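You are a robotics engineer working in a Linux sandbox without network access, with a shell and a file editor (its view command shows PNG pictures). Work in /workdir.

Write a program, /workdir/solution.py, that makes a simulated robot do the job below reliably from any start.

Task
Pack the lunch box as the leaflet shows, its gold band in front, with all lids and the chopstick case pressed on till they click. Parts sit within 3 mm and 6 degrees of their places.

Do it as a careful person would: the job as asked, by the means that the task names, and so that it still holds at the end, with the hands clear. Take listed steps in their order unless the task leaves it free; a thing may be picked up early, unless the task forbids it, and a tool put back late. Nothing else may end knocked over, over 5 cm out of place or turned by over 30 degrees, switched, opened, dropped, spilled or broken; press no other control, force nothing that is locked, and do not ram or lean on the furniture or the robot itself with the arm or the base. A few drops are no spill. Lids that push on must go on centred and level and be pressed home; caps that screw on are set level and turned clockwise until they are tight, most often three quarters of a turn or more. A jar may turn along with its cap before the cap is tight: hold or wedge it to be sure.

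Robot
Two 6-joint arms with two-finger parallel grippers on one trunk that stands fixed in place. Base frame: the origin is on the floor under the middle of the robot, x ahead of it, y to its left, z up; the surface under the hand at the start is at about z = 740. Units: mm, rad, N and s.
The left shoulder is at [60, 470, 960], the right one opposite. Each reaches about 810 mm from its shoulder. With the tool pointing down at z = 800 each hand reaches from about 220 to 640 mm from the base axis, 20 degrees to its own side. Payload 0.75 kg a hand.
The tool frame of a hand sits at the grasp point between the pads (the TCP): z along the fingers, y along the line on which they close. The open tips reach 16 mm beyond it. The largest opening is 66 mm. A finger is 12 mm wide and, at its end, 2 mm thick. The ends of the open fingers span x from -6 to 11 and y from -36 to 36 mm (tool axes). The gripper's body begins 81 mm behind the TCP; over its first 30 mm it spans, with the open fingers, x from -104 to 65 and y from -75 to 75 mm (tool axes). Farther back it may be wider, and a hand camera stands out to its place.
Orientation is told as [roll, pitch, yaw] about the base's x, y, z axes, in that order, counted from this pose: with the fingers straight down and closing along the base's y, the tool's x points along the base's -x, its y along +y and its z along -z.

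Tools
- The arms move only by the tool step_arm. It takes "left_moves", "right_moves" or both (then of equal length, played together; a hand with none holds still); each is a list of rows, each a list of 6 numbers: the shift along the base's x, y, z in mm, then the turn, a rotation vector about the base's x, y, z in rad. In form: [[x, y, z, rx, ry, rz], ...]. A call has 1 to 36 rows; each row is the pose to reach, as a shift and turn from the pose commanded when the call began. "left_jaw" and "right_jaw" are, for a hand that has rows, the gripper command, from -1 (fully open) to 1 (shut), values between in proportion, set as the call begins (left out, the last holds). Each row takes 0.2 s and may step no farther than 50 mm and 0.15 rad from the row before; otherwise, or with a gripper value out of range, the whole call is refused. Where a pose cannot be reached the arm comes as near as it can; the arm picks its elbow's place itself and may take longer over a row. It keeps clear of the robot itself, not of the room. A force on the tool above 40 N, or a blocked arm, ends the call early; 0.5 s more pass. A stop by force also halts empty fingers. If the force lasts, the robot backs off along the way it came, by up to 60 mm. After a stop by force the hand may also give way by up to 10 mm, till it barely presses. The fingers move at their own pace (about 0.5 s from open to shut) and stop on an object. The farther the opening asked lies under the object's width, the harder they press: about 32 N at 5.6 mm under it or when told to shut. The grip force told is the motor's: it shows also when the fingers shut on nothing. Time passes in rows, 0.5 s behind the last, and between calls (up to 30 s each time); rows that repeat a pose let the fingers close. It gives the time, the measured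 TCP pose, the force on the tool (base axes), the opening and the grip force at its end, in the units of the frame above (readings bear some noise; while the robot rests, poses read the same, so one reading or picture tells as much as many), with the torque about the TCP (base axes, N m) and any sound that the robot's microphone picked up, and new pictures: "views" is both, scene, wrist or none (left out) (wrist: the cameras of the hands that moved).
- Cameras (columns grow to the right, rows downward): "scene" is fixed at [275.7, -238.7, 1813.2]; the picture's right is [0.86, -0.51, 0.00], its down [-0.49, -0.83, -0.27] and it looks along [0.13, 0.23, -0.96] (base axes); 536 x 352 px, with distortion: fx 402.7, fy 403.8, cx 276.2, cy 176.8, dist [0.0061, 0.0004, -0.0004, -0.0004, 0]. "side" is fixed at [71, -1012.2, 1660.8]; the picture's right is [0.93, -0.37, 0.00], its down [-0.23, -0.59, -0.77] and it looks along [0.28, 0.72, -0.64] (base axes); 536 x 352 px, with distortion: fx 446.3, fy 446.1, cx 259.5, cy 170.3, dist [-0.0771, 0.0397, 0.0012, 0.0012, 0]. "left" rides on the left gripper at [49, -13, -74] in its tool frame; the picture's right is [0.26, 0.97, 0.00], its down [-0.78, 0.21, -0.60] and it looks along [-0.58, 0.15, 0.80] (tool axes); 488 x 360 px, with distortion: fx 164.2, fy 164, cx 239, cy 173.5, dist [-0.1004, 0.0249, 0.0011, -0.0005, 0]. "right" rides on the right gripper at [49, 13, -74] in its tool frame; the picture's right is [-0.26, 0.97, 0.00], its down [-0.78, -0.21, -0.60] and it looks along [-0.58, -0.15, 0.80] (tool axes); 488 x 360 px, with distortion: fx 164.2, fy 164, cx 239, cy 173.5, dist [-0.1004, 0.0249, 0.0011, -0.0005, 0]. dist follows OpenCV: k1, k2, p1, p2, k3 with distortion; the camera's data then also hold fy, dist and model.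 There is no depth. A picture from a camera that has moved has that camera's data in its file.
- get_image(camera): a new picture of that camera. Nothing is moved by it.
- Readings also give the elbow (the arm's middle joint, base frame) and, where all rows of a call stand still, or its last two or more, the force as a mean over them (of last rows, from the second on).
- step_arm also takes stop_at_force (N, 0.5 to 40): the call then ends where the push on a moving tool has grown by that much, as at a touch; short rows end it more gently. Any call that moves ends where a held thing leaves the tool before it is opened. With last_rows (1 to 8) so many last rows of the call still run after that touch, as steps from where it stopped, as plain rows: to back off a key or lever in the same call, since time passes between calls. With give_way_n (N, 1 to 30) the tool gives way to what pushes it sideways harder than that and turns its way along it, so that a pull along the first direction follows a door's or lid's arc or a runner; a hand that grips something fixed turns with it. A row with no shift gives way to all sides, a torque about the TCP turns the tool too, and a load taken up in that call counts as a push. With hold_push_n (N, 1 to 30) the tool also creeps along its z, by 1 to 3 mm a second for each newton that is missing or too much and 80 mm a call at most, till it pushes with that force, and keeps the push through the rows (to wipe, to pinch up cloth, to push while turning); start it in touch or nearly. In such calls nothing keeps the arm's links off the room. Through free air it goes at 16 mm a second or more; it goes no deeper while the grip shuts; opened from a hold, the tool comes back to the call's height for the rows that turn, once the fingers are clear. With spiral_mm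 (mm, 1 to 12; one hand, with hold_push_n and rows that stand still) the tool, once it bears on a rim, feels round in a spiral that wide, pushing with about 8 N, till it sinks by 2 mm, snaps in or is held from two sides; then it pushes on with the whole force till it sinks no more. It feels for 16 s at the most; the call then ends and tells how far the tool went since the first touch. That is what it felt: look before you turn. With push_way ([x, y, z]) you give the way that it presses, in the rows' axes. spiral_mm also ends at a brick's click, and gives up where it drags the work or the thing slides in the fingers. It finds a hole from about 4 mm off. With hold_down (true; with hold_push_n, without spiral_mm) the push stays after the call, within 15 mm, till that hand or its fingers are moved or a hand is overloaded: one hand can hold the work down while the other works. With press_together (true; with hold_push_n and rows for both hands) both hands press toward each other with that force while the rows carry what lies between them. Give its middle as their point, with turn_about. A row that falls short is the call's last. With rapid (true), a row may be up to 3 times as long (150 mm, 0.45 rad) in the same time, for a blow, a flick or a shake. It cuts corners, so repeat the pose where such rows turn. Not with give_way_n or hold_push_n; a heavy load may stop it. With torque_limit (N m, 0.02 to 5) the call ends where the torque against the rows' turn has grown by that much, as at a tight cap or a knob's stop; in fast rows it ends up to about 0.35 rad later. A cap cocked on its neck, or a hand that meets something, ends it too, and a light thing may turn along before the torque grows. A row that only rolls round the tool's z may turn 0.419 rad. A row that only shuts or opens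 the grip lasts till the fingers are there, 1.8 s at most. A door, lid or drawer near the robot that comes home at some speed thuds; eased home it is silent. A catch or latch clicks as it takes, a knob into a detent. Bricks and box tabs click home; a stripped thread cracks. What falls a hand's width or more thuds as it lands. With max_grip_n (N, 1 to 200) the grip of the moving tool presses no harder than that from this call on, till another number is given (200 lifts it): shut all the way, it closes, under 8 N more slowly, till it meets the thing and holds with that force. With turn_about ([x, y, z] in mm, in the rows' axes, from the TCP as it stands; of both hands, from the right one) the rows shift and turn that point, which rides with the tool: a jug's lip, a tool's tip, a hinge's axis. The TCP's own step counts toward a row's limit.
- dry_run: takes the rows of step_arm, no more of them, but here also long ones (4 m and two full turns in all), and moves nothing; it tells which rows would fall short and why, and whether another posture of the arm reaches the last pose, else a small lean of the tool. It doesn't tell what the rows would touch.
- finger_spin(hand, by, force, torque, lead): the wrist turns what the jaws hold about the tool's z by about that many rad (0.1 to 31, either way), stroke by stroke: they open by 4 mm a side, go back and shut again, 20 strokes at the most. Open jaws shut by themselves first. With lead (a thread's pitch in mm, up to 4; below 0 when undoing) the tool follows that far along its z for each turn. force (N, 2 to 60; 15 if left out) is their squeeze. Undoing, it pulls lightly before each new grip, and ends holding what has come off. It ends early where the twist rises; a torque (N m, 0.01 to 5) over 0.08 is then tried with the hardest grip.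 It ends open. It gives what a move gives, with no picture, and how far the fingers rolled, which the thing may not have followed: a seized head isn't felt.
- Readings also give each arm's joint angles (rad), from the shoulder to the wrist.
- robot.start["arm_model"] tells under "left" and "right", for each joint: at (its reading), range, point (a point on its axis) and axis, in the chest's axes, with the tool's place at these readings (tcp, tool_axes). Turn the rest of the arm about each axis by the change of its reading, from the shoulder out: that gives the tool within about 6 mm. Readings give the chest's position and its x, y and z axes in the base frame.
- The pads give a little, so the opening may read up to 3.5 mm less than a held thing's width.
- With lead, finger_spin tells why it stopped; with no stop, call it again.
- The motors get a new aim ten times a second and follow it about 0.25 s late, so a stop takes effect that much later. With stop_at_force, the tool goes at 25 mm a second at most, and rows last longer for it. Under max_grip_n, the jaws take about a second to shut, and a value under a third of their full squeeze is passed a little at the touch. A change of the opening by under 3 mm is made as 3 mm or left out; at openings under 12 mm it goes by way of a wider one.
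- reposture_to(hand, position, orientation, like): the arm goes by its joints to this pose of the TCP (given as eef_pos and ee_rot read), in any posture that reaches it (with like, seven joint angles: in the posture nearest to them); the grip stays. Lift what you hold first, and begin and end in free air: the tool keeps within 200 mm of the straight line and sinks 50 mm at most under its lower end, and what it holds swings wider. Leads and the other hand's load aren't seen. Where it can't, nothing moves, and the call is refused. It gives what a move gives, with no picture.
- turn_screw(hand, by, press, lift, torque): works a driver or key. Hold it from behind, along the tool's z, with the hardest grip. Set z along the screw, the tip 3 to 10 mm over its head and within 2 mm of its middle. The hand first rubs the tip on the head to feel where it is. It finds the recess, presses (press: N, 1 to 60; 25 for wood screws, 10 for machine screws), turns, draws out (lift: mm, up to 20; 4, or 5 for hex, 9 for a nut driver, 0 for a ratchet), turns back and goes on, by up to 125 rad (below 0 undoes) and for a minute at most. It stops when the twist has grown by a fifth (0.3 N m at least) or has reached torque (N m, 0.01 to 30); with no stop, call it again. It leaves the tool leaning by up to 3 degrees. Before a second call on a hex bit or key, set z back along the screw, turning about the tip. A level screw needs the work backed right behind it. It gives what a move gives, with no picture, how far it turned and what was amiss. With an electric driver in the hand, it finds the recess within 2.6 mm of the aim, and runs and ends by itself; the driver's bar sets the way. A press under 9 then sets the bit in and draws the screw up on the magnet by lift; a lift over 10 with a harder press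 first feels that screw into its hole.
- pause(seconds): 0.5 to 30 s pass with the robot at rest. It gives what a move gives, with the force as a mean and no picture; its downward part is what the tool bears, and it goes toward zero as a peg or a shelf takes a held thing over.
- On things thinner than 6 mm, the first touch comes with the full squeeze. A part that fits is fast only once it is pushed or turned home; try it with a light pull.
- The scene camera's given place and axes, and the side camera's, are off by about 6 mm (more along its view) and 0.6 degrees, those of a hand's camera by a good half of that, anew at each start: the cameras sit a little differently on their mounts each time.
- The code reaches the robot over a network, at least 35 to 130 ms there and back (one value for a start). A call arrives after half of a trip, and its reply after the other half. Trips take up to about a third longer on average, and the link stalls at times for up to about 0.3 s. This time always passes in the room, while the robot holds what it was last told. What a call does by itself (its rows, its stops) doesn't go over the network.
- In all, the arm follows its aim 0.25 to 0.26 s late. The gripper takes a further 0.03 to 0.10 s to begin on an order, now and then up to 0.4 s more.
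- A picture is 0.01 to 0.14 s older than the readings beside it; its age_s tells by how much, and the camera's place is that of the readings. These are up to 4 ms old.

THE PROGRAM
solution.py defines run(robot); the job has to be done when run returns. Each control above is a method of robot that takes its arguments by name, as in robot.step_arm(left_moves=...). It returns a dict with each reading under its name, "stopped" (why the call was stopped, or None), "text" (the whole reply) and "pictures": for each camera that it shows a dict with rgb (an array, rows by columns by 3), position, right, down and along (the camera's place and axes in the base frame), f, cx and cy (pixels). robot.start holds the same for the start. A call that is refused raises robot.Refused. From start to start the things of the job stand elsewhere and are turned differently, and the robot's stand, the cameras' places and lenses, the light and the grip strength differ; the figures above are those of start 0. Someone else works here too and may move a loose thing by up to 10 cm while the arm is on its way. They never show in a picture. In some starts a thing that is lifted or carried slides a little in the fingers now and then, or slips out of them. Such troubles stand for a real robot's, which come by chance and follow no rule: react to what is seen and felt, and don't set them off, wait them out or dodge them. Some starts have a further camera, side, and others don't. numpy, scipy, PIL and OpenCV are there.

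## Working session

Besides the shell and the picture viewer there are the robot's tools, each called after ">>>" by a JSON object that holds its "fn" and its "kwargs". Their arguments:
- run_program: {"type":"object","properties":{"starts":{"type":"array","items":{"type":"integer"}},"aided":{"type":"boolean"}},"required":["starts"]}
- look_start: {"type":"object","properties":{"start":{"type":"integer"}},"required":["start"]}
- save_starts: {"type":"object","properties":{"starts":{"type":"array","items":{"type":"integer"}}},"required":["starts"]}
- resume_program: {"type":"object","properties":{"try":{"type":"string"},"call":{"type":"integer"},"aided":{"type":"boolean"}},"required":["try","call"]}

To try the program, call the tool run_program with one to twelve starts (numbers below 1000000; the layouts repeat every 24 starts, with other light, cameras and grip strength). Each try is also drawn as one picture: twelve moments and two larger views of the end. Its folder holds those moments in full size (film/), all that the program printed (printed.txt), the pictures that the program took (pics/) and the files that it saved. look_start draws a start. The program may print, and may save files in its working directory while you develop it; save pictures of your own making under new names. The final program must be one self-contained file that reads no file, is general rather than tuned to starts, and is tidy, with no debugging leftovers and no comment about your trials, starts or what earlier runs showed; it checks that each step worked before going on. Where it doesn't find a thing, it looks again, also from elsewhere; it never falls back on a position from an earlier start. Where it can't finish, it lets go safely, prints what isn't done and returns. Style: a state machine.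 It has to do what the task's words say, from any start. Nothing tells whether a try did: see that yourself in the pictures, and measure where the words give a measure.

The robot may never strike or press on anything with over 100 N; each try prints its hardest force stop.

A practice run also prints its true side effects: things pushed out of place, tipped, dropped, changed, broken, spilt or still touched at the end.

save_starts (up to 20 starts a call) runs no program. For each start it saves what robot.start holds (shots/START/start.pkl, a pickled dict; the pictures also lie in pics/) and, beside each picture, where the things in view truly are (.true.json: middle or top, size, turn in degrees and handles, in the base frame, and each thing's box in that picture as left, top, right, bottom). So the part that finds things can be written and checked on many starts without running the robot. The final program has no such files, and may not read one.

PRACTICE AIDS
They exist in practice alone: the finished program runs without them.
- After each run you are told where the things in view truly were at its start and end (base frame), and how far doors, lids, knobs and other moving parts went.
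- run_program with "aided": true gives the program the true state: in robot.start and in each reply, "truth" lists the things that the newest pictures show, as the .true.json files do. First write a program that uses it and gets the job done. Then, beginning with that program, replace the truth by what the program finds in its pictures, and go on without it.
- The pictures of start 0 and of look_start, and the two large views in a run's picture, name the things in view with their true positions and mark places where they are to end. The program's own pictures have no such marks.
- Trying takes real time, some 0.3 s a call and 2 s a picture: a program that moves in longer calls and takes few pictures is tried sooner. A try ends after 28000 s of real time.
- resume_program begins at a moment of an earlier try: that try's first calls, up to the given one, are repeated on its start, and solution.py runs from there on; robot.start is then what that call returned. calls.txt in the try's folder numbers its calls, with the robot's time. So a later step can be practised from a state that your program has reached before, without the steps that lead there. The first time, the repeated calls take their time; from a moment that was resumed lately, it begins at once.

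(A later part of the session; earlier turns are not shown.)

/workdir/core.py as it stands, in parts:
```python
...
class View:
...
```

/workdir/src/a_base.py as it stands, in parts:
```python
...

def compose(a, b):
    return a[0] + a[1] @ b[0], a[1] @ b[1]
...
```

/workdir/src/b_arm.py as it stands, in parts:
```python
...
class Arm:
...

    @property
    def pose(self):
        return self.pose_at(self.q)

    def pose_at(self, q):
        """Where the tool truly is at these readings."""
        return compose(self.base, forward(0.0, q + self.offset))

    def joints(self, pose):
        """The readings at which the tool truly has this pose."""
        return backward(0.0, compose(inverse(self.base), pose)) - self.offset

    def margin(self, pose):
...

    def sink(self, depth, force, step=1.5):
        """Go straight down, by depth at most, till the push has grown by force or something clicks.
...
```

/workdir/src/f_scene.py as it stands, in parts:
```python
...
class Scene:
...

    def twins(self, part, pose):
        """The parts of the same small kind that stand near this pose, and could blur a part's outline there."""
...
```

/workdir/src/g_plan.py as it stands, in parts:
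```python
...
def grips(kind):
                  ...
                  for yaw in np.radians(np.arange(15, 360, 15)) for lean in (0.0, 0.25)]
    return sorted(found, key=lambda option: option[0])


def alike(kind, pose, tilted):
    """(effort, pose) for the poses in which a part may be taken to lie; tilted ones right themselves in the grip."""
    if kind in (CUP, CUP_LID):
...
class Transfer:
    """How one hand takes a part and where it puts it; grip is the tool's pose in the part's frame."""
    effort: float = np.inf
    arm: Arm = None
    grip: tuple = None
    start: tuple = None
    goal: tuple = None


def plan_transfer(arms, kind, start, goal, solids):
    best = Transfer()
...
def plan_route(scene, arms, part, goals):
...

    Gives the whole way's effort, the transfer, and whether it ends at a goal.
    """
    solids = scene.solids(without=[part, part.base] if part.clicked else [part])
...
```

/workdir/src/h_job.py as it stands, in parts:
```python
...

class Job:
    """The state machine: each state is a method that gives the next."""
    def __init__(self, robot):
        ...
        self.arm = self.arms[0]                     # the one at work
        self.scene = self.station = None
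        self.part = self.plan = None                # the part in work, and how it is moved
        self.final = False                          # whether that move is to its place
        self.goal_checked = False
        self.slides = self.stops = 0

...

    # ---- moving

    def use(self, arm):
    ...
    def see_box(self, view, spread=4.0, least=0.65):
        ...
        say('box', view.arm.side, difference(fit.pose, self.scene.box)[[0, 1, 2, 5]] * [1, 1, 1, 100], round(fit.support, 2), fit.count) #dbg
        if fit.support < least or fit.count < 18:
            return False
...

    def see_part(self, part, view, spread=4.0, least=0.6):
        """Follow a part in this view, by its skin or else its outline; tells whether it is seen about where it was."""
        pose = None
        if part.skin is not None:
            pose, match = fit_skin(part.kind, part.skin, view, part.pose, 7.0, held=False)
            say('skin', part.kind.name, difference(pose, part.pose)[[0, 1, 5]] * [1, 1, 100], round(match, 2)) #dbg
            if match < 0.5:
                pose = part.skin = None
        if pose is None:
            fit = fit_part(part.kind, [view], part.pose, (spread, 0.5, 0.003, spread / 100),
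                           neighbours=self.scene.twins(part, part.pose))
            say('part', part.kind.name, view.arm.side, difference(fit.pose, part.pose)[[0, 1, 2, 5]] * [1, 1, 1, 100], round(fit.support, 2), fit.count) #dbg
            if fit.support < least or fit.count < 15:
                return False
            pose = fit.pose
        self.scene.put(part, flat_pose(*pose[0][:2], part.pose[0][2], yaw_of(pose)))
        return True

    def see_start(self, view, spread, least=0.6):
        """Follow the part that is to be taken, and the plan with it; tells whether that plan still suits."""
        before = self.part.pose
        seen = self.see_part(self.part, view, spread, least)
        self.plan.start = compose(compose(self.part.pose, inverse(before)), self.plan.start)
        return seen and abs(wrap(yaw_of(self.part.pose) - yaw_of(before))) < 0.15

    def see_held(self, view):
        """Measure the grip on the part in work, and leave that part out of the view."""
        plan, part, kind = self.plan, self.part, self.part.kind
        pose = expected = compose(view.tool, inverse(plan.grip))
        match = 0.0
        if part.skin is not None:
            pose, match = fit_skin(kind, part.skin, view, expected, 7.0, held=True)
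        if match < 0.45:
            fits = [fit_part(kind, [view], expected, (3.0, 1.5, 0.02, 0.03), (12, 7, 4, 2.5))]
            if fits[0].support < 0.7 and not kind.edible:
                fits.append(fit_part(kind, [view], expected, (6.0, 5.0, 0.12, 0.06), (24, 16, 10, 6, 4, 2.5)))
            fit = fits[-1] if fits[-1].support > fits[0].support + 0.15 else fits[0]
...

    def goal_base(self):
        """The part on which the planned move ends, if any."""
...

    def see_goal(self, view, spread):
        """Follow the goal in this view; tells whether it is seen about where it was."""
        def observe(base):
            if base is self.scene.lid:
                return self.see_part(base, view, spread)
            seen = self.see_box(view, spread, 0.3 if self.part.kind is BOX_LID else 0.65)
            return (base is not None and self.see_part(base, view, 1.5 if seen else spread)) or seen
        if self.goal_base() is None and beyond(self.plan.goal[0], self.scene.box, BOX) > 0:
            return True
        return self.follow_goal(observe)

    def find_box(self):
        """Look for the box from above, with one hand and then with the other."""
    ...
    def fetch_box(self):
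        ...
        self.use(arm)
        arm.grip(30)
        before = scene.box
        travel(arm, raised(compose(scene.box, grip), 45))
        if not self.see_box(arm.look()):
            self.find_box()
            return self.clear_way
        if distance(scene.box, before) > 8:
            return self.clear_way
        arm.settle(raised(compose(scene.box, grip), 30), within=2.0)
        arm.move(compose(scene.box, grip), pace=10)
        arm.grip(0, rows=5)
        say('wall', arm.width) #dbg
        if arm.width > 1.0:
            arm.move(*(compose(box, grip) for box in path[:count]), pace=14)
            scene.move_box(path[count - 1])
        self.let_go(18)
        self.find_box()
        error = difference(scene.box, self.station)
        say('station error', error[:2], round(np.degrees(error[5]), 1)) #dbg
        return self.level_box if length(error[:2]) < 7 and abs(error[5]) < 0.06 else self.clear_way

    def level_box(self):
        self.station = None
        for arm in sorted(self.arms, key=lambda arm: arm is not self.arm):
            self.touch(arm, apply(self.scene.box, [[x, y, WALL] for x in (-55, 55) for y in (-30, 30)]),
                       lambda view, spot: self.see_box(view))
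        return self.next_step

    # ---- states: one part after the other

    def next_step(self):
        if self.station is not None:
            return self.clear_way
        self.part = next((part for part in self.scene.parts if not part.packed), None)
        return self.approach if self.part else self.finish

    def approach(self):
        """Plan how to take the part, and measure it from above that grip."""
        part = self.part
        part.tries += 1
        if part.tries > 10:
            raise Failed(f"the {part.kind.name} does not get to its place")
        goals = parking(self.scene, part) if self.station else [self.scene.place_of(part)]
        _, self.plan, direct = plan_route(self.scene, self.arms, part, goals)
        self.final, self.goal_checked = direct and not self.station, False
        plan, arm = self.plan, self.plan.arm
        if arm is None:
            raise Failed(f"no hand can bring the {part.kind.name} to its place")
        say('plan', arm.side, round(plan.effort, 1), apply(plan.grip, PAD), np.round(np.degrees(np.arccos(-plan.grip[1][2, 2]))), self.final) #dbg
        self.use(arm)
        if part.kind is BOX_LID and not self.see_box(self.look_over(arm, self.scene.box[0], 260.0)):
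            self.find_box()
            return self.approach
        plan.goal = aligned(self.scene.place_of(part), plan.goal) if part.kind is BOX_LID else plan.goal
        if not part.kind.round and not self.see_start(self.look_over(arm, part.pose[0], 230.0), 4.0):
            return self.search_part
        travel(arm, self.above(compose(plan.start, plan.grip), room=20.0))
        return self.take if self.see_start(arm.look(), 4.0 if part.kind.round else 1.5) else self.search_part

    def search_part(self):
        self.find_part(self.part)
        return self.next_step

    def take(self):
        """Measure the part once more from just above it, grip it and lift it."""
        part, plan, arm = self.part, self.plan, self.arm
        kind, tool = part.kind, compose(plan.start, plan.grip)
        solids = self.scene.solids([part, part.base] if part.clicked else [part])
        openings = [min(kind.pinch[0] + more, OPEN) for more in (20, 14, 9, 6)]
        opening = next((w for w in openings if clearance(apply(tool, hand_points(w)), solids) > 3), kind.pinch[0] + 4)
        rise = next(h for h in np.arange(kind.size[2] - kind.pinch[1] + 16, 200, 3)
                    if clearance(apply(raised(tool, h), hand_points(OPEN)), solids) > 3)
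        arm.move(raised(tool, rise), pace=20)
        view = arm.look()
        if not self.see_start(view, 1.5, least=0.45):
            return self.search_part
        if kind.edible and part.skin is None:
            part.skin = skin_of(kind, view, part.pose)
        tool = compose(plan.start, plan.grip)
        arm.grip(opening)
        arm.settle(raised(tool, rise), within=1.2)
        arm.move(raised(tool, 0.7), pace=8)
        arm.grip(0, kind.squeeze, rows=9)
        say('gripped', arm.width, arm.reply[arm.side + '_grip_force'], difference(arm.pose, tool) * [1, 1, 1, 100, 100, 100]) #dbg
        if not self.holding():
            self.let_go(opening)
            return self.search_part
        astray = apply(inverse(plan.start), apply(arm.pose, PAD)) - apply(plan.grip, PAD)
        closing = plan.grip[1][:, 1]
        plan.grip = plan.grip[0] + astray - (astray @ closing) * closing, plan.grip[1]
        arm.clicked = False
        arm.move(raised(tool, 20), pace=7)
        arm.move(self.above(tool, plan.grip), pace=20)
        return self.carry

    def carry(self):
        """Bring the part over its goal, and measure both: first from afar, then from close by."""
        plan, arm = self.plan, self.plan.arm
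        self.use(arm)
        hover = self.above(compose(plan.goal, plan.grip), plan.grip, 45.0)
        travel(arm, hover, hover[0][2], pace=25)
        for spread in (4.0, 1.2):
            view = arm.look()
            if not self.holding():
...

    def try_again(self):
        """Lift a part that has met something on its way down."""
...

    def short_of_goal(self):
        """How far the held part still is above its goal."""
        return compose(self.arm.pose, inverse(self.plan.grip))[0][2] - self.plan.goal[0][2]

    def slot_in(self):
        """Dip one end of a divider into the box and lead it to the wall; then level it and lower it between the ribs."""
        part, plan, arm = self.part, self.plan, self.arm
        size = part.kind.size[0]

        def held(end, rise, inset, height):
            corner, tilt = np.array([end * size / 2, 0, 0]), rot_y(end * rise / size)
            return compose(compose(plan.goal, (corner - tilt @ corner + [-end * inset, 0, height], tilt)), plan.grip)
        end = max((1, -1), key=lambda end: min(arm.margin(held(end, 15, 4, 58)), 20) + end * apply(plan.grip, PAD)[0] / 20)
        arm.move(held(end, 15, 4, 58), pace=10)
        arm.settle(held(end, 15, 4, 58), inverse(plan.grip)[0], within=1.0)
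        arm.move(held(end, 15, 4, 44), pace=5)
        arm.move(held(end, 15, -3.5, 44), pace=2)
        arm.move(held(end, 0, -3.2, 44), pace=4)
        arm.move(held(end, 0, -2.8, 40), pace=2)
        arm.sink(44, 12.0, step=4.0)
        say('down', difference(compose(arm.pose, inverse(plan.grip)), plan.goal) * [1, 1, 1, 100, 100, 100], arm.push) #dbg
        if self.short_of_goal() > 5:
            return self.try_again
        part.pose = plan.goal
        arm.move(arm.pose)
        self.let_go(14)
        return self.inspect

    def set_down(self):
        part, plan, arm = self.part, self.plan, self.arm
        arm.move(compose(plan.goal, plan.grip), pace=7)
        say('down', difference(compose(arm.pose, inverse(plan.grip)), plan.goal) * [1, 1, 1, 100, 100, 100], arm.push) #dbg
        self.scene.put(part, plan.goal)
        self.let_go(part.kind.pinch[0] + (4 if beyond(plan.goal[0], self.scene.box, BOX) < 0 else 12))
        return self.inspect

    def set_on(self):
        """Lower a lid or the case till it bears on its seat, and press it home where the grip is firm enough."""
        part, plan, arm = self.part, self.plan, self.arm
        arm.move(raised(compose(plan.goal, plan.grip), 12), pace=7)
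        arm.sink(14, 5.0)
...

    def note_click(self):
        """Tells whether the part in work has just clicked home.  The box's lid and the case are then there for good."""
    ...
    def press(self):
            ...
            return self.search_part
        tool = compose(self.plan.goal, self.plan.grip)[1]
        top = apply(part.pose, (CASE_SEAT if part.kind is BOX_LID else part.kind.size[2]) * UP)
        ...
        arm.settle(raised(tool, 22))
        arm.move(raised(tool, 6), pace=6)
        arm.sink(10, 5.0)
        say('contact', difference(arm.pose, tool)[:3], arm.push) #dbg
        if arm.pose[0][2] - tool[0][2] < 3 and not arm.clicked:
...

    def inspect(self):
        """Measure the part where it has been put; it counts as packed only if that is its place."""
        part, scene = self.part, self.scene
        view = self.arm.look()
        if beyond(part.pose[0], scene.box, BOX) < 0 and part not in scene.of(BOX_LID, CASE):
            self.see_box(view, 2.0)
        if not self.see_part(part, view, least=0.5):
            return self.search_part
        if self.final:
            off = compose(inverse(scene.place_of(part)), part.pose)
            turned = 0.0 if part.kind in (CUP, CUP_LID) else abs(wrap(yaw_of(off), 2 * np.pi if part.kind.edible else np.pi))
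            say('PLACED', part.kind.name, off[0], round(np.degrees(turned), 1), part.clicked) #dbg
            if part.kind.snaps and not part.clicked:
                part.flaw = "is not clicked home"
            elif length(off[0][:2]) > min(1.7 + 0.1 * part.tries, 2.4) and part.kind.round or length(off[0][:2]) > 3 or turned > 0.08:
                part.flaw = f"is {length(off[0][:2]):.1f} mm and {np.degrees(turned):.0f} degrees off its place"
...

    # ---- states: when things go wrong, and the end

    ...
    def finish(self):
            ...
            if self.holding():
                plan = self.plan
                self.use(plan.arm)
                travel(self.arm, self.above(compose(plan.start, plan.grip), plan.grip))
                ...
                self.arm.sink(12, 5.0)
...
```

View /workdir/tmp/a.png

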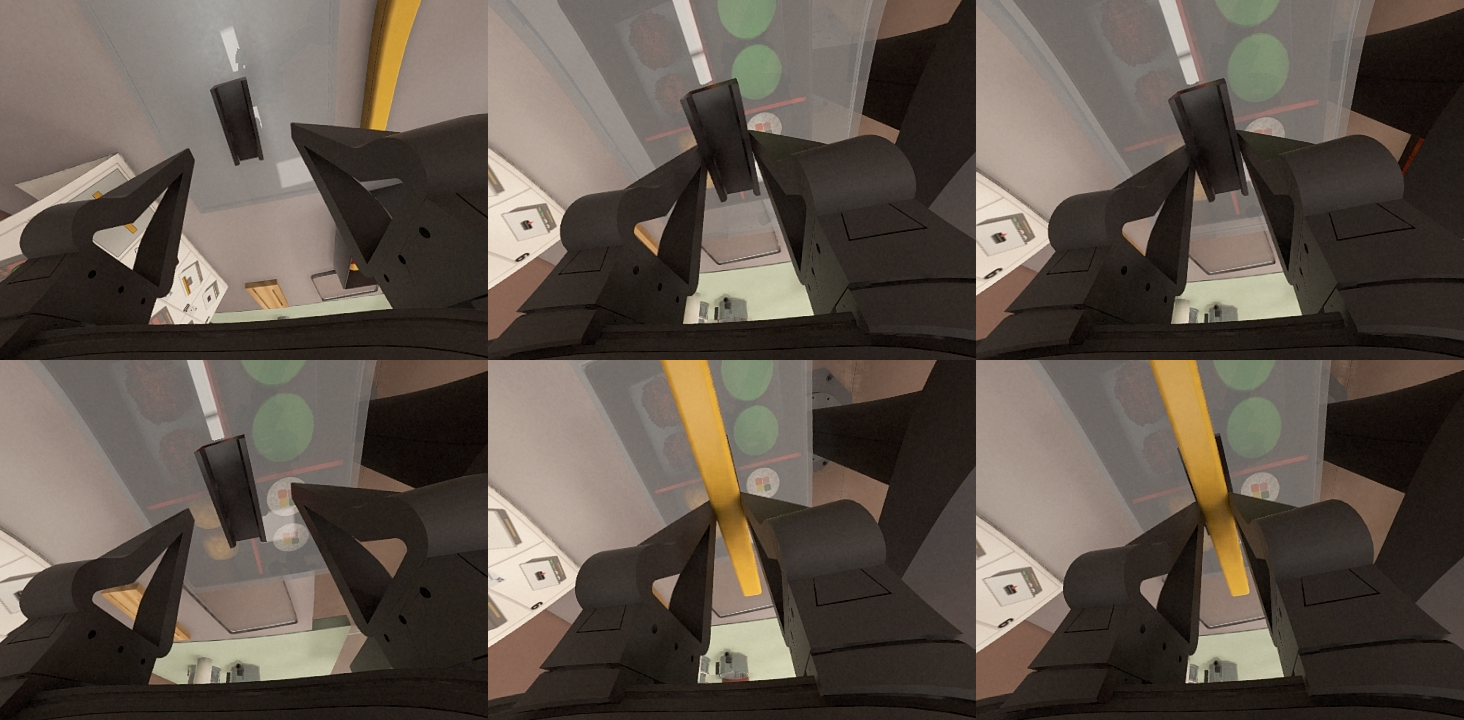

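```bash
cd /workdir/tmp; cp -r ../src src_021; cat > e22.py <<'E'
from ed import *
sub('b_arm.py',('''    def sink(self, depth''','''    def nudge(self, point, target, within=0.6, tries=7):
        """Bring a point of the tool over a target with the wrist alone, whose friction is the least."""
        for _ in range(tries):
            error = (target - apply(self.pose, point))[:2]
            say('  nudge', error) #dbg
            if length(error) < within:
                break
            step = np.zeros(6)
            step[3:5] = np.clip(np.linalg.solve(self.jacobian(self.q, point)[:2, 3:5], 0.8 * error), -0.015, 0.015)
            self.aim = self.aim + step
            self.send([backward(self.shoulder, self.command) + step] * 2)

    def sink(self, depth'''))
sub('g_plan.py',('''    """How one hand takes a part and where it puts it; grip is the tool's pose in the part's frame."""
    effort: float = np.inf
    arm: Arm = None
    grip: tuple = None
    start: tuple = None
    goal: tuple = None
''','''    """How one hand takes a part and where it puts it; grip is the tool's pose in the part's frame."""
    effort: float = np.inf
    arm: Arm = None
    grip: tuple = None
    start: tuple = None
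    goal: tuple = None
    final: bool = False         # whether the goal is the part's place, and not a stop on the way
    base: Part = None           # the part on which the goal lies, if any
'''),
('''    Gives the whole way's effort, the transfer, and whether it ends at a goal.
''','''    Gives the transfer, and whether it ends at a goal.
'''),
('''key=lambda option: option[0])
    return best


def box_room''','''key=lambda option: option[0])
    return best[1:]


def box_room'''))
f='h_job.py'
sub(f,('''        self.scene = self.station = None
        self.part = self.plan = None                # the part in work, and how it is moved
        self.final = False                          # whether that move is to its place
        self.goal_checked = False
''','''        self.scene = self.station = None
        self.part = self.plan = None                # the part in work, and how it is moved
        self.lie = self.seat = None                 # that move's start and goal, in the frames that they go with
        self.box_ready = self.goal_checked = False
'''),
('''    # ---- moving
''','''    @property
    def start(self):
        """The pose from which the part in work is taken, as that part was last seen."""
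        return compose(self.part.pose, self.lie)

    @property
    def goal(self):
        """The pose in which it is put down, as the box or the part under it was last seen."""
        return compose(self.plan.base.pose if self.plan.base else self.scene.box, self.seat)

    # ---- moving
'''))
cut(f,'    def see_part(','    def see_held(','''    def see_part(self, part, view, spread=4.0, least=0.6):
        """Follow a part in this view, by its skin or else its outline; tells whether it is seen about where it was."""
        fit = fit_part(part.kind, [view], part.pose, (spread, 0.5, 0.003, spread / 100),
                       neighbours=self.scene.twins(part, part.pose))
        say('part', part.kind.name, view.arm.side, difference(fit.pose, part.pose)[[0, 1, 2, 5]] * [1, 1, 1, 100], round(fit.support, 2), fit.count) #dbg
        pose = fit.pose if fit.support >= least and fit.count >= 15 else None
        if part.skin is not None and length(view.camera[0] - part.pose[0]) < 220:
            found, match = fit_skin(part.kind, part.skin, view, part.pose, 7.0, held=False)
            say('skin', part.kind.name, difference(found, part.pose)[[0, 1, 5]] * [1, 1, 100], round(match, 2)) #dbg
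            if match > 0.5 or (match > 0.3 and distance(found, fit.pose) < 2.5 and swivel(found, part.pose) < 0.1):
                pose = found
        if pose is not None:
            self.scene.put(part, flat_pose(*pose[0][:2], part.pose[0][2], yaw_of(pose)))
        return pose is not None

    def see_start(self, view, spread, least=0.6):
        """Follow the part that is to be taken, and the box if it lies in that; tells whether the plan still suits."""
        before = self.part.pose
        if self.scene.is_in_box(self.part):
            self.see_box(view, spread)
        return self.see_part(self.part, view, spread, least) and swivel(self.part.pose, before) < 0.15

    def see_neighbours(self, view):
        """Make sure of the small parts round the one in work; tells whether they all still stand where they stood."""
        for other in self.scene.parts:
            before = other.pose
            if (other.kind.round and other is not self.part and not self.scene.is_in_box(other)
                    and distance(before, self.part.pose) < 160
                    and view.shows(view.project(apply(before, other.kind.corners))).mean() > 0.8
                    and not self.see_part(other, view, least=0.4)):
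                self.find_part(other)
                if distance(other.pose, before) > 6:
                    return False
        return True

''')
cut(f,'    def goal_base(','    def find_box(','''    def see_goal(self, view, spread):
        """Follow what the held part is to go in or on; tells whether that is seen about where it was."""
        base = self.plan.base
        if base is self.scene.lid:
            return self.see_part(base, view, spread)
        if beyond(self.goal[0], self.scene.box, BOX) > 0:
            return True
        seen = self.see_box(view, spread, 0.3 if self.part.kind is BOX_LID else 0.65)
        return (base is not None and self.see_part(base, view, 1.5 if seen else spread)) or seen

''')
sub(f,("fit.count < 18","fit.count < 16"))
cut(f,'''        arm.grip(30)
''','    # ---- states: one part after','''        arm.grip(30)
        before = scene.box
        travel(arm, raised(compose(scene.box, grip), 45))
        if not self.see_box(arm.look()):
            self.find_box()
        if distance(scene.box, before) > 8 or swivel(scene.box, before) > 0.06:
            arm.grip(OPEN)
            return self.clear_way
        self.use(arm)
        travel(arm, raised(compose(scene.box, grip), 45), height=0.0)
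        arm.settle(raised(compose(scene.box, grip), 30), within=2.0)
        arm.move(compose(scene.box, grip), pace=10)
        arm.grip(0, rows=5)
        say('wall', arm.width) #dbg
        if arm.width > 1.0:
            arm.move(*(compose(box, grip) for box in path[:count]), pace=14)
            end = compose(path[count - 1], grip)
            arm.move(nudged(end, np.clip(difference(end, arm.pose), -8, 8) * [1, 1, 0, 0, 0, 1]), pace=5)
            scene.move_box(path[count - 1])
        self.let_go(18)
        self.find_box()
        say('station error', difference(scene.box, self.station)[[0, 1, 5]] * [1, 1, 57]) #dbg
        there = distance(scene.box, self.station) < 4 + 2 * self.slides and swivel(scene.box, self.station) < 0.07
        return self.level_box if there else self.clear_way

    def level_box(self):
        self.box_ready = True
        for arm in sorted(self.arms, key=lambda arm: arm is not self.arm):
            self.touch(arm, apply(self.scene.box, [[x, y, WALL] for x in (-55, 55) for y in (-30, 30)]),
                       lambda view, spot: self.see_box(view) and not self.scene.parts[0].packed)
        return self.next_step

''')
cut(f,'    def next_step(','    def search_part(','''    def next_step(self):
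        if not self.box_ready:
            return self.clear_way
        self.part = next((part for part in self.scene.parts if not part.packed), None)
        return self.approach if self.part else self.finish

    def choose_transfer(self):
        """Plan the next move of the part in work; tells whether there is one."""
        part, scene = self.part, self.scene
        plan, direct = plan_route(scene, self.arms, part, [scene.place_of(part)] if self.box_ready else parking(scene, part))
        self.plan, self.goal_checked = plan, False
        if plan.arm is None:
            return False
        plan.final = direct and self.box_ready
        if plan.final:
            plan.base = None if part.clicked else part.base
        elif beyond(plan.goal[0], scene.lid.pose, BOX_LID.size) < 0:
            plan.base = scene.lid
        self.lie = compose(inverse(part.pose), plan.start)
        self.seat = compose(inverse(plan.base.pose if plan.base else scene.box), plan.goal)
        say('plan', plan.arm.side, round(plan.effort, 1), apply(plan.grip, PAD), np.round(np.degrees(np.arccos(-plan.grip[1][2, 2]))), plan.final) #dbg
        return True

    def approach(self):
        """Plan how to take the part, look over it and its neighbours, and measure it from above that grip."""
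        part = self.part
        part.tries += 1
        if part.tries > 12:
            raise Failed(f"the {part.kind.name} does not get to its place")
        if not self.choose_transfer():
            if not self.box_ready or distance(self.scene.box, self.station) < 15:
                raise Failed(f"no hand can bring the {part.kind.name} to its place")
            self.box_ready, self.slides = False, 0
            return self.clear_way
        arm = self.plan.arm
        if not self.scene.is_in_box(part):
            view = self.look_over(arm, part.pose[0], 230.0)
            if not self.see_start(view, 4.0):
                return self.search_part
            if part.kind.round and not self.see_neighbours(view):
                return self.approach
        self.use(arm)
        travel(arm, self.above(compose(self.start, self.plan.grip), room=20.0))
        return self.take if self.see_start(arm.look(), 3.0 if part.kind.round else 1.5) else self.search_part

''')
cut(f,'    def take(','    def try_again(','''    def take(self):
        """Measure the part once more from just above it and grip it; lift it, unless it is all but in its place."""
        part, plan, arm = self.part, self.plan, self.arm
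        kind, tool = part.kind, compose(self.start, plan.grip)
        solids = self.scene.solids([part, part.base] if part.clicked else [part])
        openings = [min(kind.pinch[0] + more, OPEN) for more in (20, 14, 9, 6)]
        opening = next((w for w in openings if clearance(apply(tool, hand_points(w)), solids) > 3), kind.pinch[0] + 4)
        rise = next(h for h in np.arange(kind.size[2] - kind.pinch[1] + 16, 200, 3)
                    if clearance(apply(raised(tool, h), hand_points(OPEN)), solids) > 3)
        arm.move(raised(tool, rise), pace=20)
        view = arm.look()
        if not self.see_start(view, 1.5, least=0.45):
            return self.search_part
        if kind.edible:
            part.skin = skin_of(kind, view, part.pose)
        tool = compose(self.start, plan.grip)
        arm.grip(opening)
        arm.settle(raised(tool, rise), within=1.2)
        arm.move(raised(tool, 0.7), pace=8)
        arm.nudge(PAD, apply(tool, PAD), within=1.0, tries=2)
        arm.grip(0, kind.squeeze, rows=9)
        say('gripped', arm.width, arm.reply[arm.side + '_grip_force'], difference(arm.pose, tool) * [1, 1, 1, 100, 100, 100]) #dbg
        if not self.holding():
            self.let_go(opening)
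            return self.search_part
        astray = apply(inverse(self.start), apply(arm.pose, PAD)) - apply(plan.grip, PAD)
        closing = plan.grip[1][:, 1]
        plan.grip = plan.grip[0] + astray - (astray @ closing) * closing, plan.grip[1]
        arm.clicked = False
        if (plan.final and kind.round and part.clicked == kind.snaps and distance(self.start, self.goal) < 5
                and (not kind.edible or swivel(self.start, self.goal) < 0.06)):
            return self.ease_in
        arm.move(raised(tool, 20), pace=7)
        arm.move(self.above(tool, plan.grip), pace=20)
        return self.carry

    def vantage(self):
        """Where the hand first looks at its goal from: over it, or where the held part does not hide the lid's clip."""
        plan, lid = self.plan, self.scene.lid
        hover = self.above(compose(self.goal, plan.grip), plan.grip, 45.0)
        spots = [(np.r_[(lid.pose[0] - hover[1] @ [30, y, 0])[:2], hover[0][2]], hover[1]) for y in (-60, 60) if plan.base is lid]
        return max(spots + [hover], key=lambda pose: min(plan.arm.margin(pose), 0.0 if pose is hover else 50.0))

    def carry(self):
        """Bring the part over its goal, and measure both: first from afar, then from close by."""
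        plan, arm = self.plan, self.plan.arm
        self.use(arm)
        hover = self.vantage()
        travel(arm, hover, hover[0][2], pace=25)
        for spread in (4.0, 1.2):
            view = arm.look()
            if not self.holding():
                return self.recover
            self.see_held(view)
            if not self.see_goal(view, spread) and not self.goal_checked:
                return self.search_goal
            self.goal_checked = True
            hover = self.above(compose(self.goal, plan.grip), plan.grip, 7.0)
            travel(arm, hover, arm.pose[0][2], pace=15)
            arm.settle(hover, self.held_point, tries=1 if spread > 2 else 4)
        say('over', difference(compose(arm.pose, inverse(plan.grip)), compose(hover, inverse(plan.grip))) * [1, 1, 1, 100, 100, 100]) #dbg
        if self.part.kind.slots:
            return self.slot_in
        return self.set_on if self.part.kind.snaps and plan.final and not self.part.clicked else self.set_down

    def search_goal(self):
        """Look with the free hand whether what the held part is to go in or on has been moved."""
        scene = self.scene
        box, lid = scene.box, scene.lid.pose
        if self.plan.base is scene.lid and not scene.lid.packed:
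            self.find_part(scene.lid)
            scene.lid.pose = lid if distance(scene.lid.pose, lid) < 5 else scene.lid.pose
        else:
            self.find_box()
            scene.move_box(box if distance(scene.box, box) < 5 else scene.box)
        self.goal_checked = True
        return self.carry if strain(self.plan.arm, compose(self.goal, self.plan.grip)) < np.inf else self.put_back

    def put_back(self):
        """Stand the held part where it was taken from."""
        plan, arm = self.plan, self.plan.arm
        tool = compose(self.start, plan.grip)
        self.use(arm)
        travel(arm, self.above(tool, plan.grip))
        arm.settle(self.above(tool, plan.grip), self.held_point)
        arm.move(raised(tool, 12), pace=7)
        arm.sink(12, 5.0)
        self.let_go(self.part.kind.pinch[0] + 8)
        return self.next_step

''')
cut(f,'    def short_of_goal(','    def note_click(','''    def short_of_goal(self):
        """How far the held part still is above its goal."""
        return apply(self.arm.pose, self.held_point)[2] - self.goal[0][2]

    def slot_in(self):
        """Dip one end of a divider into the box and lead it to the wall; then level it and lower it between the ribs."""
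        part, plan, arm = self.part, self.plan, self.arm
        size = part.kind.size[0]

        def held(end, rise, inset, height):
            corner, tilt = np.array([end * size / 2, 0, 0]), rot_y(end * rise / size)
            return compose(compose(self.goal, (corner - tilt @ corner + [-end * inset, 0, height], tilt)), plan.grip)
        end = max((1, -1), key=lambda end: min(arm.margin(held(end, 15, 4, 58)), 20) + end * apply(plan.grip, PAD)[0] / 20)
        arm.move(held(end, 15, 4, 58), pace=10)
        arm.settle(held(end, 15, 4, 58), self.held_point, within=1.0)
        arm.move(held(end, 15, 4, 44), pace=5)
        arm.move(held(end, 15, -3.5, 44), pace=2)
        arm.move(held(end, 0, -3.2, 44), pace=4)
        arm.move(held(end, 0, -2.8, 40), pace=2)
        arm.sink(44, 12.0, step=4.0)
        say('down', difference(compose(arm.pose, inverse(plan.grip)), self.goal) * [1, 1, 1, 100, 100, 100], arm.push) #dbg
        if self.short_of_goal() > 5:
            return self.try_again
        part.pose = self.goal
        arm.move(arm.pose)
        self.let_go(14)
        return self.inspect

    def set_down(self):
        self.arm.move(compose(self.goal, self.plan.grip), pace=7)
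        return self.ease_in

    def ease_in(self):
        """Ease the held part sideways into its place, and let go."""
        part, goal = self.part, self.goal
        if self.plan.final:
            self.arm.nudge(self.held_point, goal[0])
        say('down', difference(compose(self.arm.pose, inverse(self.plan.grip)), goal) * [1, 1, 1, 100, 100, 100], self.arm.push) #dbg
        self.scene.put(part, flat_pose(*goal[0], yaw_of(compose(self.arm.pose, inverse(self.plan.grip)))))
        self.let_go(part.kind.pinch[0] + (4 if self.scene.is_in_box(part) else 12))
        return self.inspect

    def set_on(self):
        """Lower a lid or the case till it bears on its seat, and press it home where the grip is firm enough."""
        part, plan, arm = self.part, self.plan, self.arm
        entry = 7.5 if part.kind is CUP_LID else 10.0
        arm.move(raised(compose(self.goal, plan.grip), entry), pace=7)
        arm.nudge(self.held_point, self.goal[0])
        arm.sink(self.short_of_goal() + (part.kind is not CUP_LID), 5.0)
        say('down', difference(compose(arm.pose, inverse(plan.grip)), self.goal) * [1, 1, 1, 100, 100, 100], arm.push) #dbg
        if self.short_of_goal() > part.kind.proud + 3 and not arm.clicked:
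            return self.try_again
        if part.kind is CUP_LID:
            part.base.pose = self.scene.place_of(part.base)
            arm.nudge(self.held_point, self.goal[0])
        elif not arm.clicked:
            arm.sink(self.short_of_goal() + 3, MOST_PUSH)
            say('pressed', difference(compose(arm.pose, inverse(plan.grip)), self.goal) * [1, 1, 1, 100, 100, 100], arm.push) #dbg
            arm.move(arm.pose)
        return self.release

    def release(self):
        part = self.part
        part.pose = raised(self.goal, part.kind.proud)
        self.let_go(part.kind.pinch[0] + 4)
        return self.inspect if self.note_click() else self.press

''')
sub(f,('''    # ---- moving
''','''    @property
    def held_point(self):
        """The held part's origin, in the tool's axes."""
        return inverse(self.plan.grip)[0]

    # ---- moving
'''),
("tool = compose(self.plan.goal, self.plan.grip)[1]","tool = compose(self.goal, self.plan.grip)[1]"),
('''        arm.move(raised(tool, 6), pace=6)
        arm.sink(10, 5.0)
''','''        arm.move(raised(tool, 4), pace=6)
        arm.nudge(TIP, top, within=0.8, tries=3)
        arm.sink(8, 5.0)
'''))
cut(f,'    def inspect(','    # ---- states: when things','''    def inspect(self):
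        """Measure the part where it has been put; it counts as packed only if that is its place."""
        part, scene = self.part, self.scene
        view = self.arm.look()
        if scene.is_in_box(part):
            self.see_box(view, 2.0)
        if not self.see_part(part, view, least=0.5) and not part.packed:
            return self.search_part
        if self.plan.final:
            part.flaw = flaw_of(part, compose(inverse(scene.place_of(part)), part.pose))
            say('PLACED', part.kind.name, compose(inverse(scene.place_of(part)), part.pose)[0], round(np.degrees(swivel(part.pose, scene.place_of(part))), 1), part.clicked, part.flaw) #dbg
            part.packed = part.flaw is None or part.tries >= 9 or part.packed
        return self.next_step

''')
sub(f,('''class Job:''','''def flaw_of(part, off):
    """What is amiss with a part that has this pose in its place's frame, if anything; tries make it less strict."""
    kind = part.kind
    if kind.snaps and not part.clicked:
        return "is not clicked home"
    shift = abs(off[0][1]) if kind.slots else length(off[0][:2])
    turned = 0.0 if kind in (CUP, CUP_LID) else abs(wrap(yaw_of(off), 2 * np.pi if kind.edible else np.pi))
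    if shift > (min(1.3 + 0.15 * part.tries, 2.4) if kind.round else 3.0) or turned > 0.075:
        return f"is {shift:.1f} mm and {np.degrees(turned):.0f} degrees off its place"
    return None


class Job:'''),
('''                plan = self.plan
                self.use(plan.arm)
                travel(self.arm, self.above(compose(plan.start, plan.grip), plan.grip))
                self.arm.move(raised(compose(plan.start, plan.grip), 12), pace=7)
                self.arm.sink(12, 5.0)
                self.let_go(self.part.kind.pinch[0] + 8)
''','''                self.put_back()
'''))
sub('a_base.py',('''def compose(a, b):''','''def swivel(a, b):
    """How far two poses are turned against each other, seen from above."""
    return abs(wrap(yaw_of(a) - yaw_of(b)))


def compose(a, b):'''))
sub('f_scene.py',('''    def twins(self''','''    def is_in_box(self, part):
        return part.kind not in (BOX_LID, CASE) and beyond(part.pose[0], self.box, BOX) < 0

    def twins(self'''))
E
python e22.py; cd ..; cat src/build.sh; sh src/build.sh; grep -n "self.final\|plan.start\|plan.goal\|self.station" src/h_job.py; cat tmp/sim.py
```

```text
#!/bin/sh
cd /workdir/src; cat [a-z]_*.py > ../core.py
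31:        self.scene = self.station = None
249:                self.station = plan_station(scene, self.arms)
261:        path = plan_slide(self.scene, self.station)
270:        path = plan_slide(scene, self.station)
296:        say('station error', difference(scene.box, self.station)[[0, 1, 5]] * [1, 1, 57]) #dbg
297:        there = distance(scene.box, self.station) < 4 + 2 * self.slides and swivel(scene.box, self.station) < 0.07
325:        elif beyond(plan.goal[0], scene.lid.pose, BOX_LID.size) < 0:
327:        self.lie = compose(inverse(part.pose), plan.start)
328:        self.seat = compose(inverse(plan.base.pose if plan.base else scene.box), plan.goal)
339:            if not self.box_ready or distance(self.scene.box, self.station) < 15:
"plan all layouts from the truth"
from rep import *
from tab import truth
import time,builtins,sys
builtins.say=(lambda *a: print('   ',*a)) if '-v' in sys.argv else (lambda *a:0)
N={'long divider':'long divider','short divider':'short divider','croquette':'small croquette','chicken bite':'chicken bite','rice roll':'rice roll slice','kimchi cup':'kimchi cup','cup lid':'cup lid','box lid':'lunch box lid','chopstick case':'chopstick case'}
def scene_of(s):
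    T=truth(s); P=lambda t:C.flat_pose(*t['centre'][:2],t['foot_top_z'][0],np.radians(t['yaw']))
    S=C.Scene.__new__(C.Scene); S.box=P([t for t in T if t['name']=='lunch box'][0]); S.parts=C.leaflet(); S.lid=S.of(C.BOX_LID)[0]
    for k in {p.kind for p in S.parts}:
        ts=[t for t in T if t['name']==N[k.name]]
        if len(ts)<len(S.of(k)): return None
        for p,t in zip(S.of(k),ts): p.pose=P(t)
    S.place_supports(); S.edge=min(min(p.pose[0][0] for p in S.of(C.CUP,C.CUP_LID))-28,C.footprint(S.tray,C.TRAY)[:,0].min()-10); return S
def desc(t):
    if t.arm is None: return 'NONE'
    tilt=np.degrees(np.arccos(min(1,t.start[1][2,2])))
    return f"{t.arm.side[0]}{t.effort:.0f}/{np.degrees(np.arccos(-t.grip[1][2,2])):.0f}"+(f"s{abs(C.apply(t.grip,C.PAD)[0]):.0f}" if abs(C.apply(t.grip,C.PAD)[0])>1 else '')+(f"t{tilt:.0f}" if tilt>1 else '')
if __name__=='__main__':
  for s in [int(a) for a in sys.argv[1:] if a!='-v'] or range(24):
    S=scene_of(s)
    if S is None: print(s,'incomplete'); continue
    arms=list(arms_of(load(s)).values()); t0=time.time()
    st=C.plan_station(S,arms); path=C.plan_slide(S,st); o=[]
    print(s,'edge',int(S.edge),'station',st[0][:2],round(np.degrees(C.yaw_of(st))+90),'room',round(min(C.box_room(S,b) for b in path)),end=' ')
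    for p in S.of(C.CUP,C.CUP_LID):
        if min(C.beyond(p.pose[0],b,C.BOX) for b in path)<48:
            e,t,_=C.plan_route(S,arms,p,C.parking(S,p)); o.append(desc(t))
            if t.arm: p.pose=t.goal
    o.append('| drag')
    while path:
        a,g,n=C.plan_drag(S,arms,path)
        if not n: o.append('STUCK'); break
        o.append(f"{a.side[0]}{n}/{len(path)}{C.apply(g,C.PAD)[:2].round().astype(int)}"); S.move_box(path[n-1]); path=path[n:]
    S.move_box(st); o.append('|')
    for p in S.parts:
        for k in range(2):
            e,t,fin=C.plan_route(S,arms,p,[C.compose(S.box,p.place)]); o.append(desc(t)+('' if fin else '>'))
            if t.arm: p.pose=t.goal
            if fin: break
        p.pose=C.compose(S.box,p.place); p.packed=True
    print(' '.join(o),f'{time.time()-t0:.0f}s',flush=True)
```

```bash
cd /workdir/tmp; cat > e22b.py <<'E'
from ed import *
sub('h_job.py',('''        for arm in sorted(self.arms, key=lambda arm: arm is not self.arm):
            self.touch(arm, apply(self.scene.box, [[x, y, WALL] for x in (-55, 55) for y in (-30, 30)]),
                       lambda view, spot: self.see_box(view) and not self.scene.parts[0].packed)
''','''        if not self.scene.parts[0].packed:
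            for arm in sorted(self.arms, key=lambda arm: arm is not self.arm):
                self.touch(arm, apply(self.scene.box, [[x, y, WALL] for x in (-55, 55) for y in (-30, 30)]),
                           lambda view, spot: self.see_box(view))
'''))
E
python e22b.py; sh ../src/build.sh; sed -i 's/e,t,_=C.plan_route/t,_=C.plan_route/; s/e,t,fin=C.plan_route/t,fin=C.plan_route/' sim.py
cat > ../src/final.sh <<'E'
#!/bin/sh
cd /workdir/src; python - <<'P'
import glob,re
parts=[''.join(l for l in open(f) if not l.rstrip().endswith('#dbg')).strip('\n') for f in sorted(glob.glob('[a-z]_*.py'))]
open('/workdir/final.py','w').write('\n\n\n'.join(parts)+'\n')
P
python -c "import sys; sys.path.insert(0,'/workdir'); import final"; grep -n "say(\|extra\[\|remember" /workdir/final.py; wc /workdir/final.py
E
sh ../src/final.sh; cp ../solution.py dev_solution.py; cat dev_solution.py; (timeout 560 python sim.py 2>&1 | cut -c1-330)
```

```text
 1935 11332 92656 /workdir/final.py
import sys; sys.path.insert(0,'/workdir')
import core, harness
run=harness.wrap(core.run)
0 edge 318 station [398.5 -12. ] 0 room 29 r4/15 r2/10 r3/0 r3/0 | drag r22/22[ 28 -84] | l6/10s20t4 l3/5s20 l7/5 l4/0 l2/0> r3/0 l14/20 l1/0 l1/0 r1/0 r1/0 r4/5 r7/5 r2/5 NONE 15s
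1 edge 321 station [401.5 -42. ] 0 room 17 r2/10 r1/0 r2/0 r2/0 | drag r17/17[-28 -84] | l7/15s35t4 l4/10s40 l11/10 l5/0 l2/0> r3/0 l2/0> r3/0 l2/0 l2/0 r1/0 r1/0 r4/0 r7/0 r3/5 NONE 18s
2 edge 234 station [317.1 -78. ] -6 room 16 r2/0 r2/0 | drag r21/21[28 84] | l3/10s35 l3/10s30 l8/10 l5/0 l2/0> r2/0 l2/0> r2/0 l2/0 l2/0 r7/20 r1/0 r4/0 r6/0 r1/0 NONE 18s
3 edge 199 station [298.  30.] 0 room 15 r5/20 r2/10 r2/0 r3/0 | drag l21/21[-28  84] | l1/0s20 l1/0s20 l5/0 l4/0 l4/5 l2/0 l2/0 l2/0 r1/0 r1/0 r4/5 r6/0 r1/5 NONE 12s
4 edge 271 station [351.5  12. ] 0 room 14 r2/10 r2/0 | drag r17/17[-28 -84] | l5/5s20t4 l2/0s20 l4/0 l4/0 l10/15 l4/5 l1/0 l1/0 r0/0 r1/0 r4/0 r7/0 r1/5 NONE 14s
5 edge 228 station [ 308.5 -126. ] 0 room 16 r0/0 r3/0 | drag r14/14[28 84] | l5/15s35 NONE l15/15 l7/5 r10/15 r16/30 r3/0 l2/0 r1/0 r1/5 r4/0 r6/0 r0/0 NONE 10s
6 edge 330 station [410.8 -69. ] 0 room 14 r3/15 r1/5 r2/0 | drag r20/20[ 28 -84] | l41/15s80t16 l12/20s50t4 l4/0> r8/0 l8/10 l2/0> r3/0 l2/0> r3/0 l4/10 l2/0 r0/0 r0/0 r4/0 r6/0 r1/0 NONE 23s
7 edge 225 station [306.2 -24. ] 0 room 16 r1/0 r1/5 r3/0 r2/0 | drag r17/17[28 84] | l1/0s20 l1/0s20 l5/0 l4/0 l12/20 l4/10 l2/0 l2/0 r1/0 r1/0 r4/0 r6/0 r1/0 NONE 9s
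8 edge 255 station [335.9  12. ] 0 room 16 r1/5 r3/15 r2/0 r2/0 | drag r22/22[-28 -84] | l4/5s20t4 l2/0s20 l4/0 l4/0 l8/15 l4/5 l2/0 l1/0 r1/0 r1/0 r4/0 r6/0 r1/5 NONE 14s
9 edge 205 station [298.  30.] 0 room 16 r2/0 r2/0 | drag l16/16[-28  84] | l1/0s20 l1/0s20 l5/0 l4/0 l4/5 l2/0 l2/0 l2/0 l8/20 r2/5 r4/0 r6/0 r1/5 NONE 9s
10 edge 221 station [301.5 -87. ] 0 room 15 r1/0 r1/0 r3/0 r2/0 | drag r13/13[28 84] | l4/10s35 l5/10s40 l8/10 l4/0 l2/0> r3/0 l16/20 l2/0 l2/0 r1/0 r1/0 r4/0 r6/0 r1/0 NONE 14s
11 edge 315 station [395.5  -9. ] 0 room 21 r1/0 r3/15 r2/0 r3/0 | drag r18/18[-28 -84] | l5/15s35 l2/5s20 l7/5 l4/0 l2/0> r3/0 l11/15 l1/0 l1/0 r1/0 r0/0 r4/5 r7/5 r2/5 NONE 16s
12 edge 316 station [396.5 -78. ] 0 room 16 r1/0 r2/0 r2/0 | drag r12/12[-28 -84] | l28/20s80t12 l11/25s50 l4/0> r6/0 l8/10 l2/0> r3/0 l2/0> r3/0 l4/10 l2/0 r0/0 r0/0 r4/0 r6/0 r1/0 NONE 25s
13 edge 198 station [298.  30.] 0 room 16 r3/15 r1/5 r2/0 r3/0 | drag l20/20[-28  84] | l1/0s20 l1/0s20 l5/0 l4/0 l4/5 l2/0 l3/0 l2/0 r1/0 r1/0 r4/5 r6/0 r1/5 NONE 9s
14 edge 196 station [298.  30.] 0 room 17 r4/15 r4/5 r3/0 r3/0 | drag l15/15[-28  84] | l1/0s20 l1/0s20 l4/0 l4/0 l4/5 l2/0 l2/0 l2/0 r1/0 r1/0 r4/5 r6/0 r1/5 NONE 10s
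15 edge 219 station [299.5 -78. ] 0 room 16 r1/0 r3/0 r3/0 | drag r15/15[28 84] | l2/5s20 l3/10s20 l7/5 l4/0 l2/0> r3/0 l14/20 l2/0 l2/0 r2/5 r1/0 r4/0 r6/0 r1/0 NONE 15s
16 edge 211 station [298. -84.] 0 room 15 r2/0 r2/0 | drag r15/15[28 84] | l2/5s20 l4/10s30 l8/5 l4/0 r16/25 l14/20 l2/0 l2/0 r11/25 r2/5 r4/0 r6/0 r1/0 NONE 15s
17 edge 278 station [358.5   0. ] 0 room 17 r0/0 r2/10 r2/0 | drag r33/33[-28 -84] | l20/5s20t12 l3/0s20 l4/0 l4/0 l14/25 l5/10 l1/0 l1/0 r0/0 r0/0 r4/0 r6/0 r1/5 NONE 21s
18 edge 320 station [ 405.7 -123. ] -12 room 15 r0/0 r2/0 | drag r15/15[ 28 -84] | l33/30s80t12 l17/35s50 l8/10> r5/0 l8/10> r7/0 l5/10> r2/0 l6/10> r2/0 l11/20 l5/10 r1/5 r1/5 r3/0 r6/0 r1/0 NONE 23s
19 edge 299 station [379.5 -30. ] 0 room 17 r1/5 r1/5 r2/0 r2/0 | drag r21/21[-28 -84] | l15/25s80t4 l4/10s30 l8/5 l5/0 l2/0> r3/0 l15/20 l2/0 l2/0 r0/0 r0/0 r4/0 r6/0 r1/0 NONE 23s
20 edge 241 station [321.9 -39. ] 0 room 16 r1/0 r0/0 r2/0 | drag r14/14[28 84] | l1/5s20 l2/0s20 l5/0 l4/0 l15/25 l7/15 l2/0 l2/0 r1/0 r1/0 r4/0 r6/0 r1/0 NONE 9s
21 edge 198 station [300.6 -90. ] -6 room 14 r0/0 r1/5 r2/0 r2/0 | drag r18/18[28 84] | l2/10s20 l4/10s40 l9/10 l5/0 r16/25 l2/0> r3/0 l3/0 l2/0 r1/0 r2/0 r4/0 r6/0 r1/0 NONE 15s
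22 edge 319 station [400.4 -90. ] 0 room 14 r0/0 r1/5 r2/0 r2/0 | drag r18/18[-28 -84] | l8/20s65 l14/35s40 l5/0> r6/0 l10/10 l2/0> r3/0 l2/0> r3/0 l5/10 l2/0 r0/0 r0/0 r4/0 r6/0 r1/0 NONE 21s
23 edge 330 station [410.8 -24. ] 0 room 13 r3/15 r1/5 r2/0 r2/0 | drag l46/46[-55  84] | l5/15s50 l3/10s30 l9/10 l5/0 l2/0> r3/0 l2/0> r4/0 l2/0 l2/0 r1/0 r0/0 r4/5 r7/5 r1/5 NONE 18s
```

```bash
cd /workdir/tmp; python sim.py -v 5; python - <<'E'
from sim import *
S=scene_of(5); print(S.box[0],np.degrees(C.yaw_of(S.box)),S.tray[0],np.degrees(C.yaw_of(S.tray)))
for p in S.parts: print(p.kind.name,p.pose[0],round(np.degrees(C.yaw_of(p.pose))))
E
```

```text
    station [ 308.5 -126.   740. ] 0.0 [ 4.6  inf 14.7  7.1 10.3 16.   2.6  1.9]
    station [ 311.1 -129.   740. ] -6.000000000000001 [ 5.   inf  inf  8.2 10.3 16.   2.6  1.9]
5 edge 228 station [ 308.5 -126. ] 0 room 16 r0/0 r3/0 | drag r14/14[28 84] | l5/15s35 NONE l15/15 l7/5 r10/15 r16/30 r3/0 l2/0 r1/0 r1/5 r4/0 r6/0 r0/0 NONE 10s
[ 448. -130.  740.] -90.0 [348.7 112.7 740. ] -91.26367255165826
long divider [580. 155. 744.] -92
short divider [532. 157. 744.] -92
croquette [310. 182. 744.] -91
croquette [390. 180. 744.] -91
chicken bite [309. 113. 744.] -91
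chicken bite [389. 111. 744.] -91
rice roll [307.  46. 744.] -91
rice roll [387.  44. 744.] -91
kimchi cup [ 297. -106.  740.] 132
kimchi cup [ 265. -364.  740.] 58
cup lid [ 256. -182.  740.] -78
cup lid [ 263. -292.  740.] -78
box lid [ 479. -360.  740.] 1
chopstick case [ 333. -425.  740.] -90
```

View /workdir/shots/5/pics/000_scene.png

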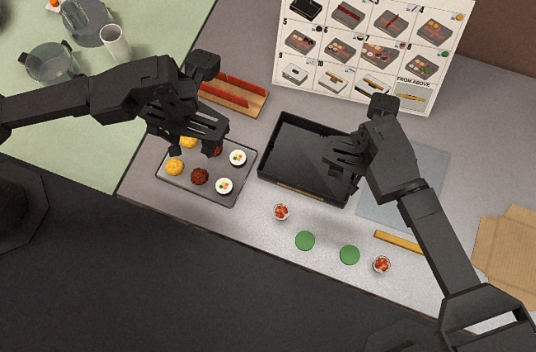

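```bash
cd /workdir; cat tmp/dev_solution.py > solution.py
```

```text
(no output)
```

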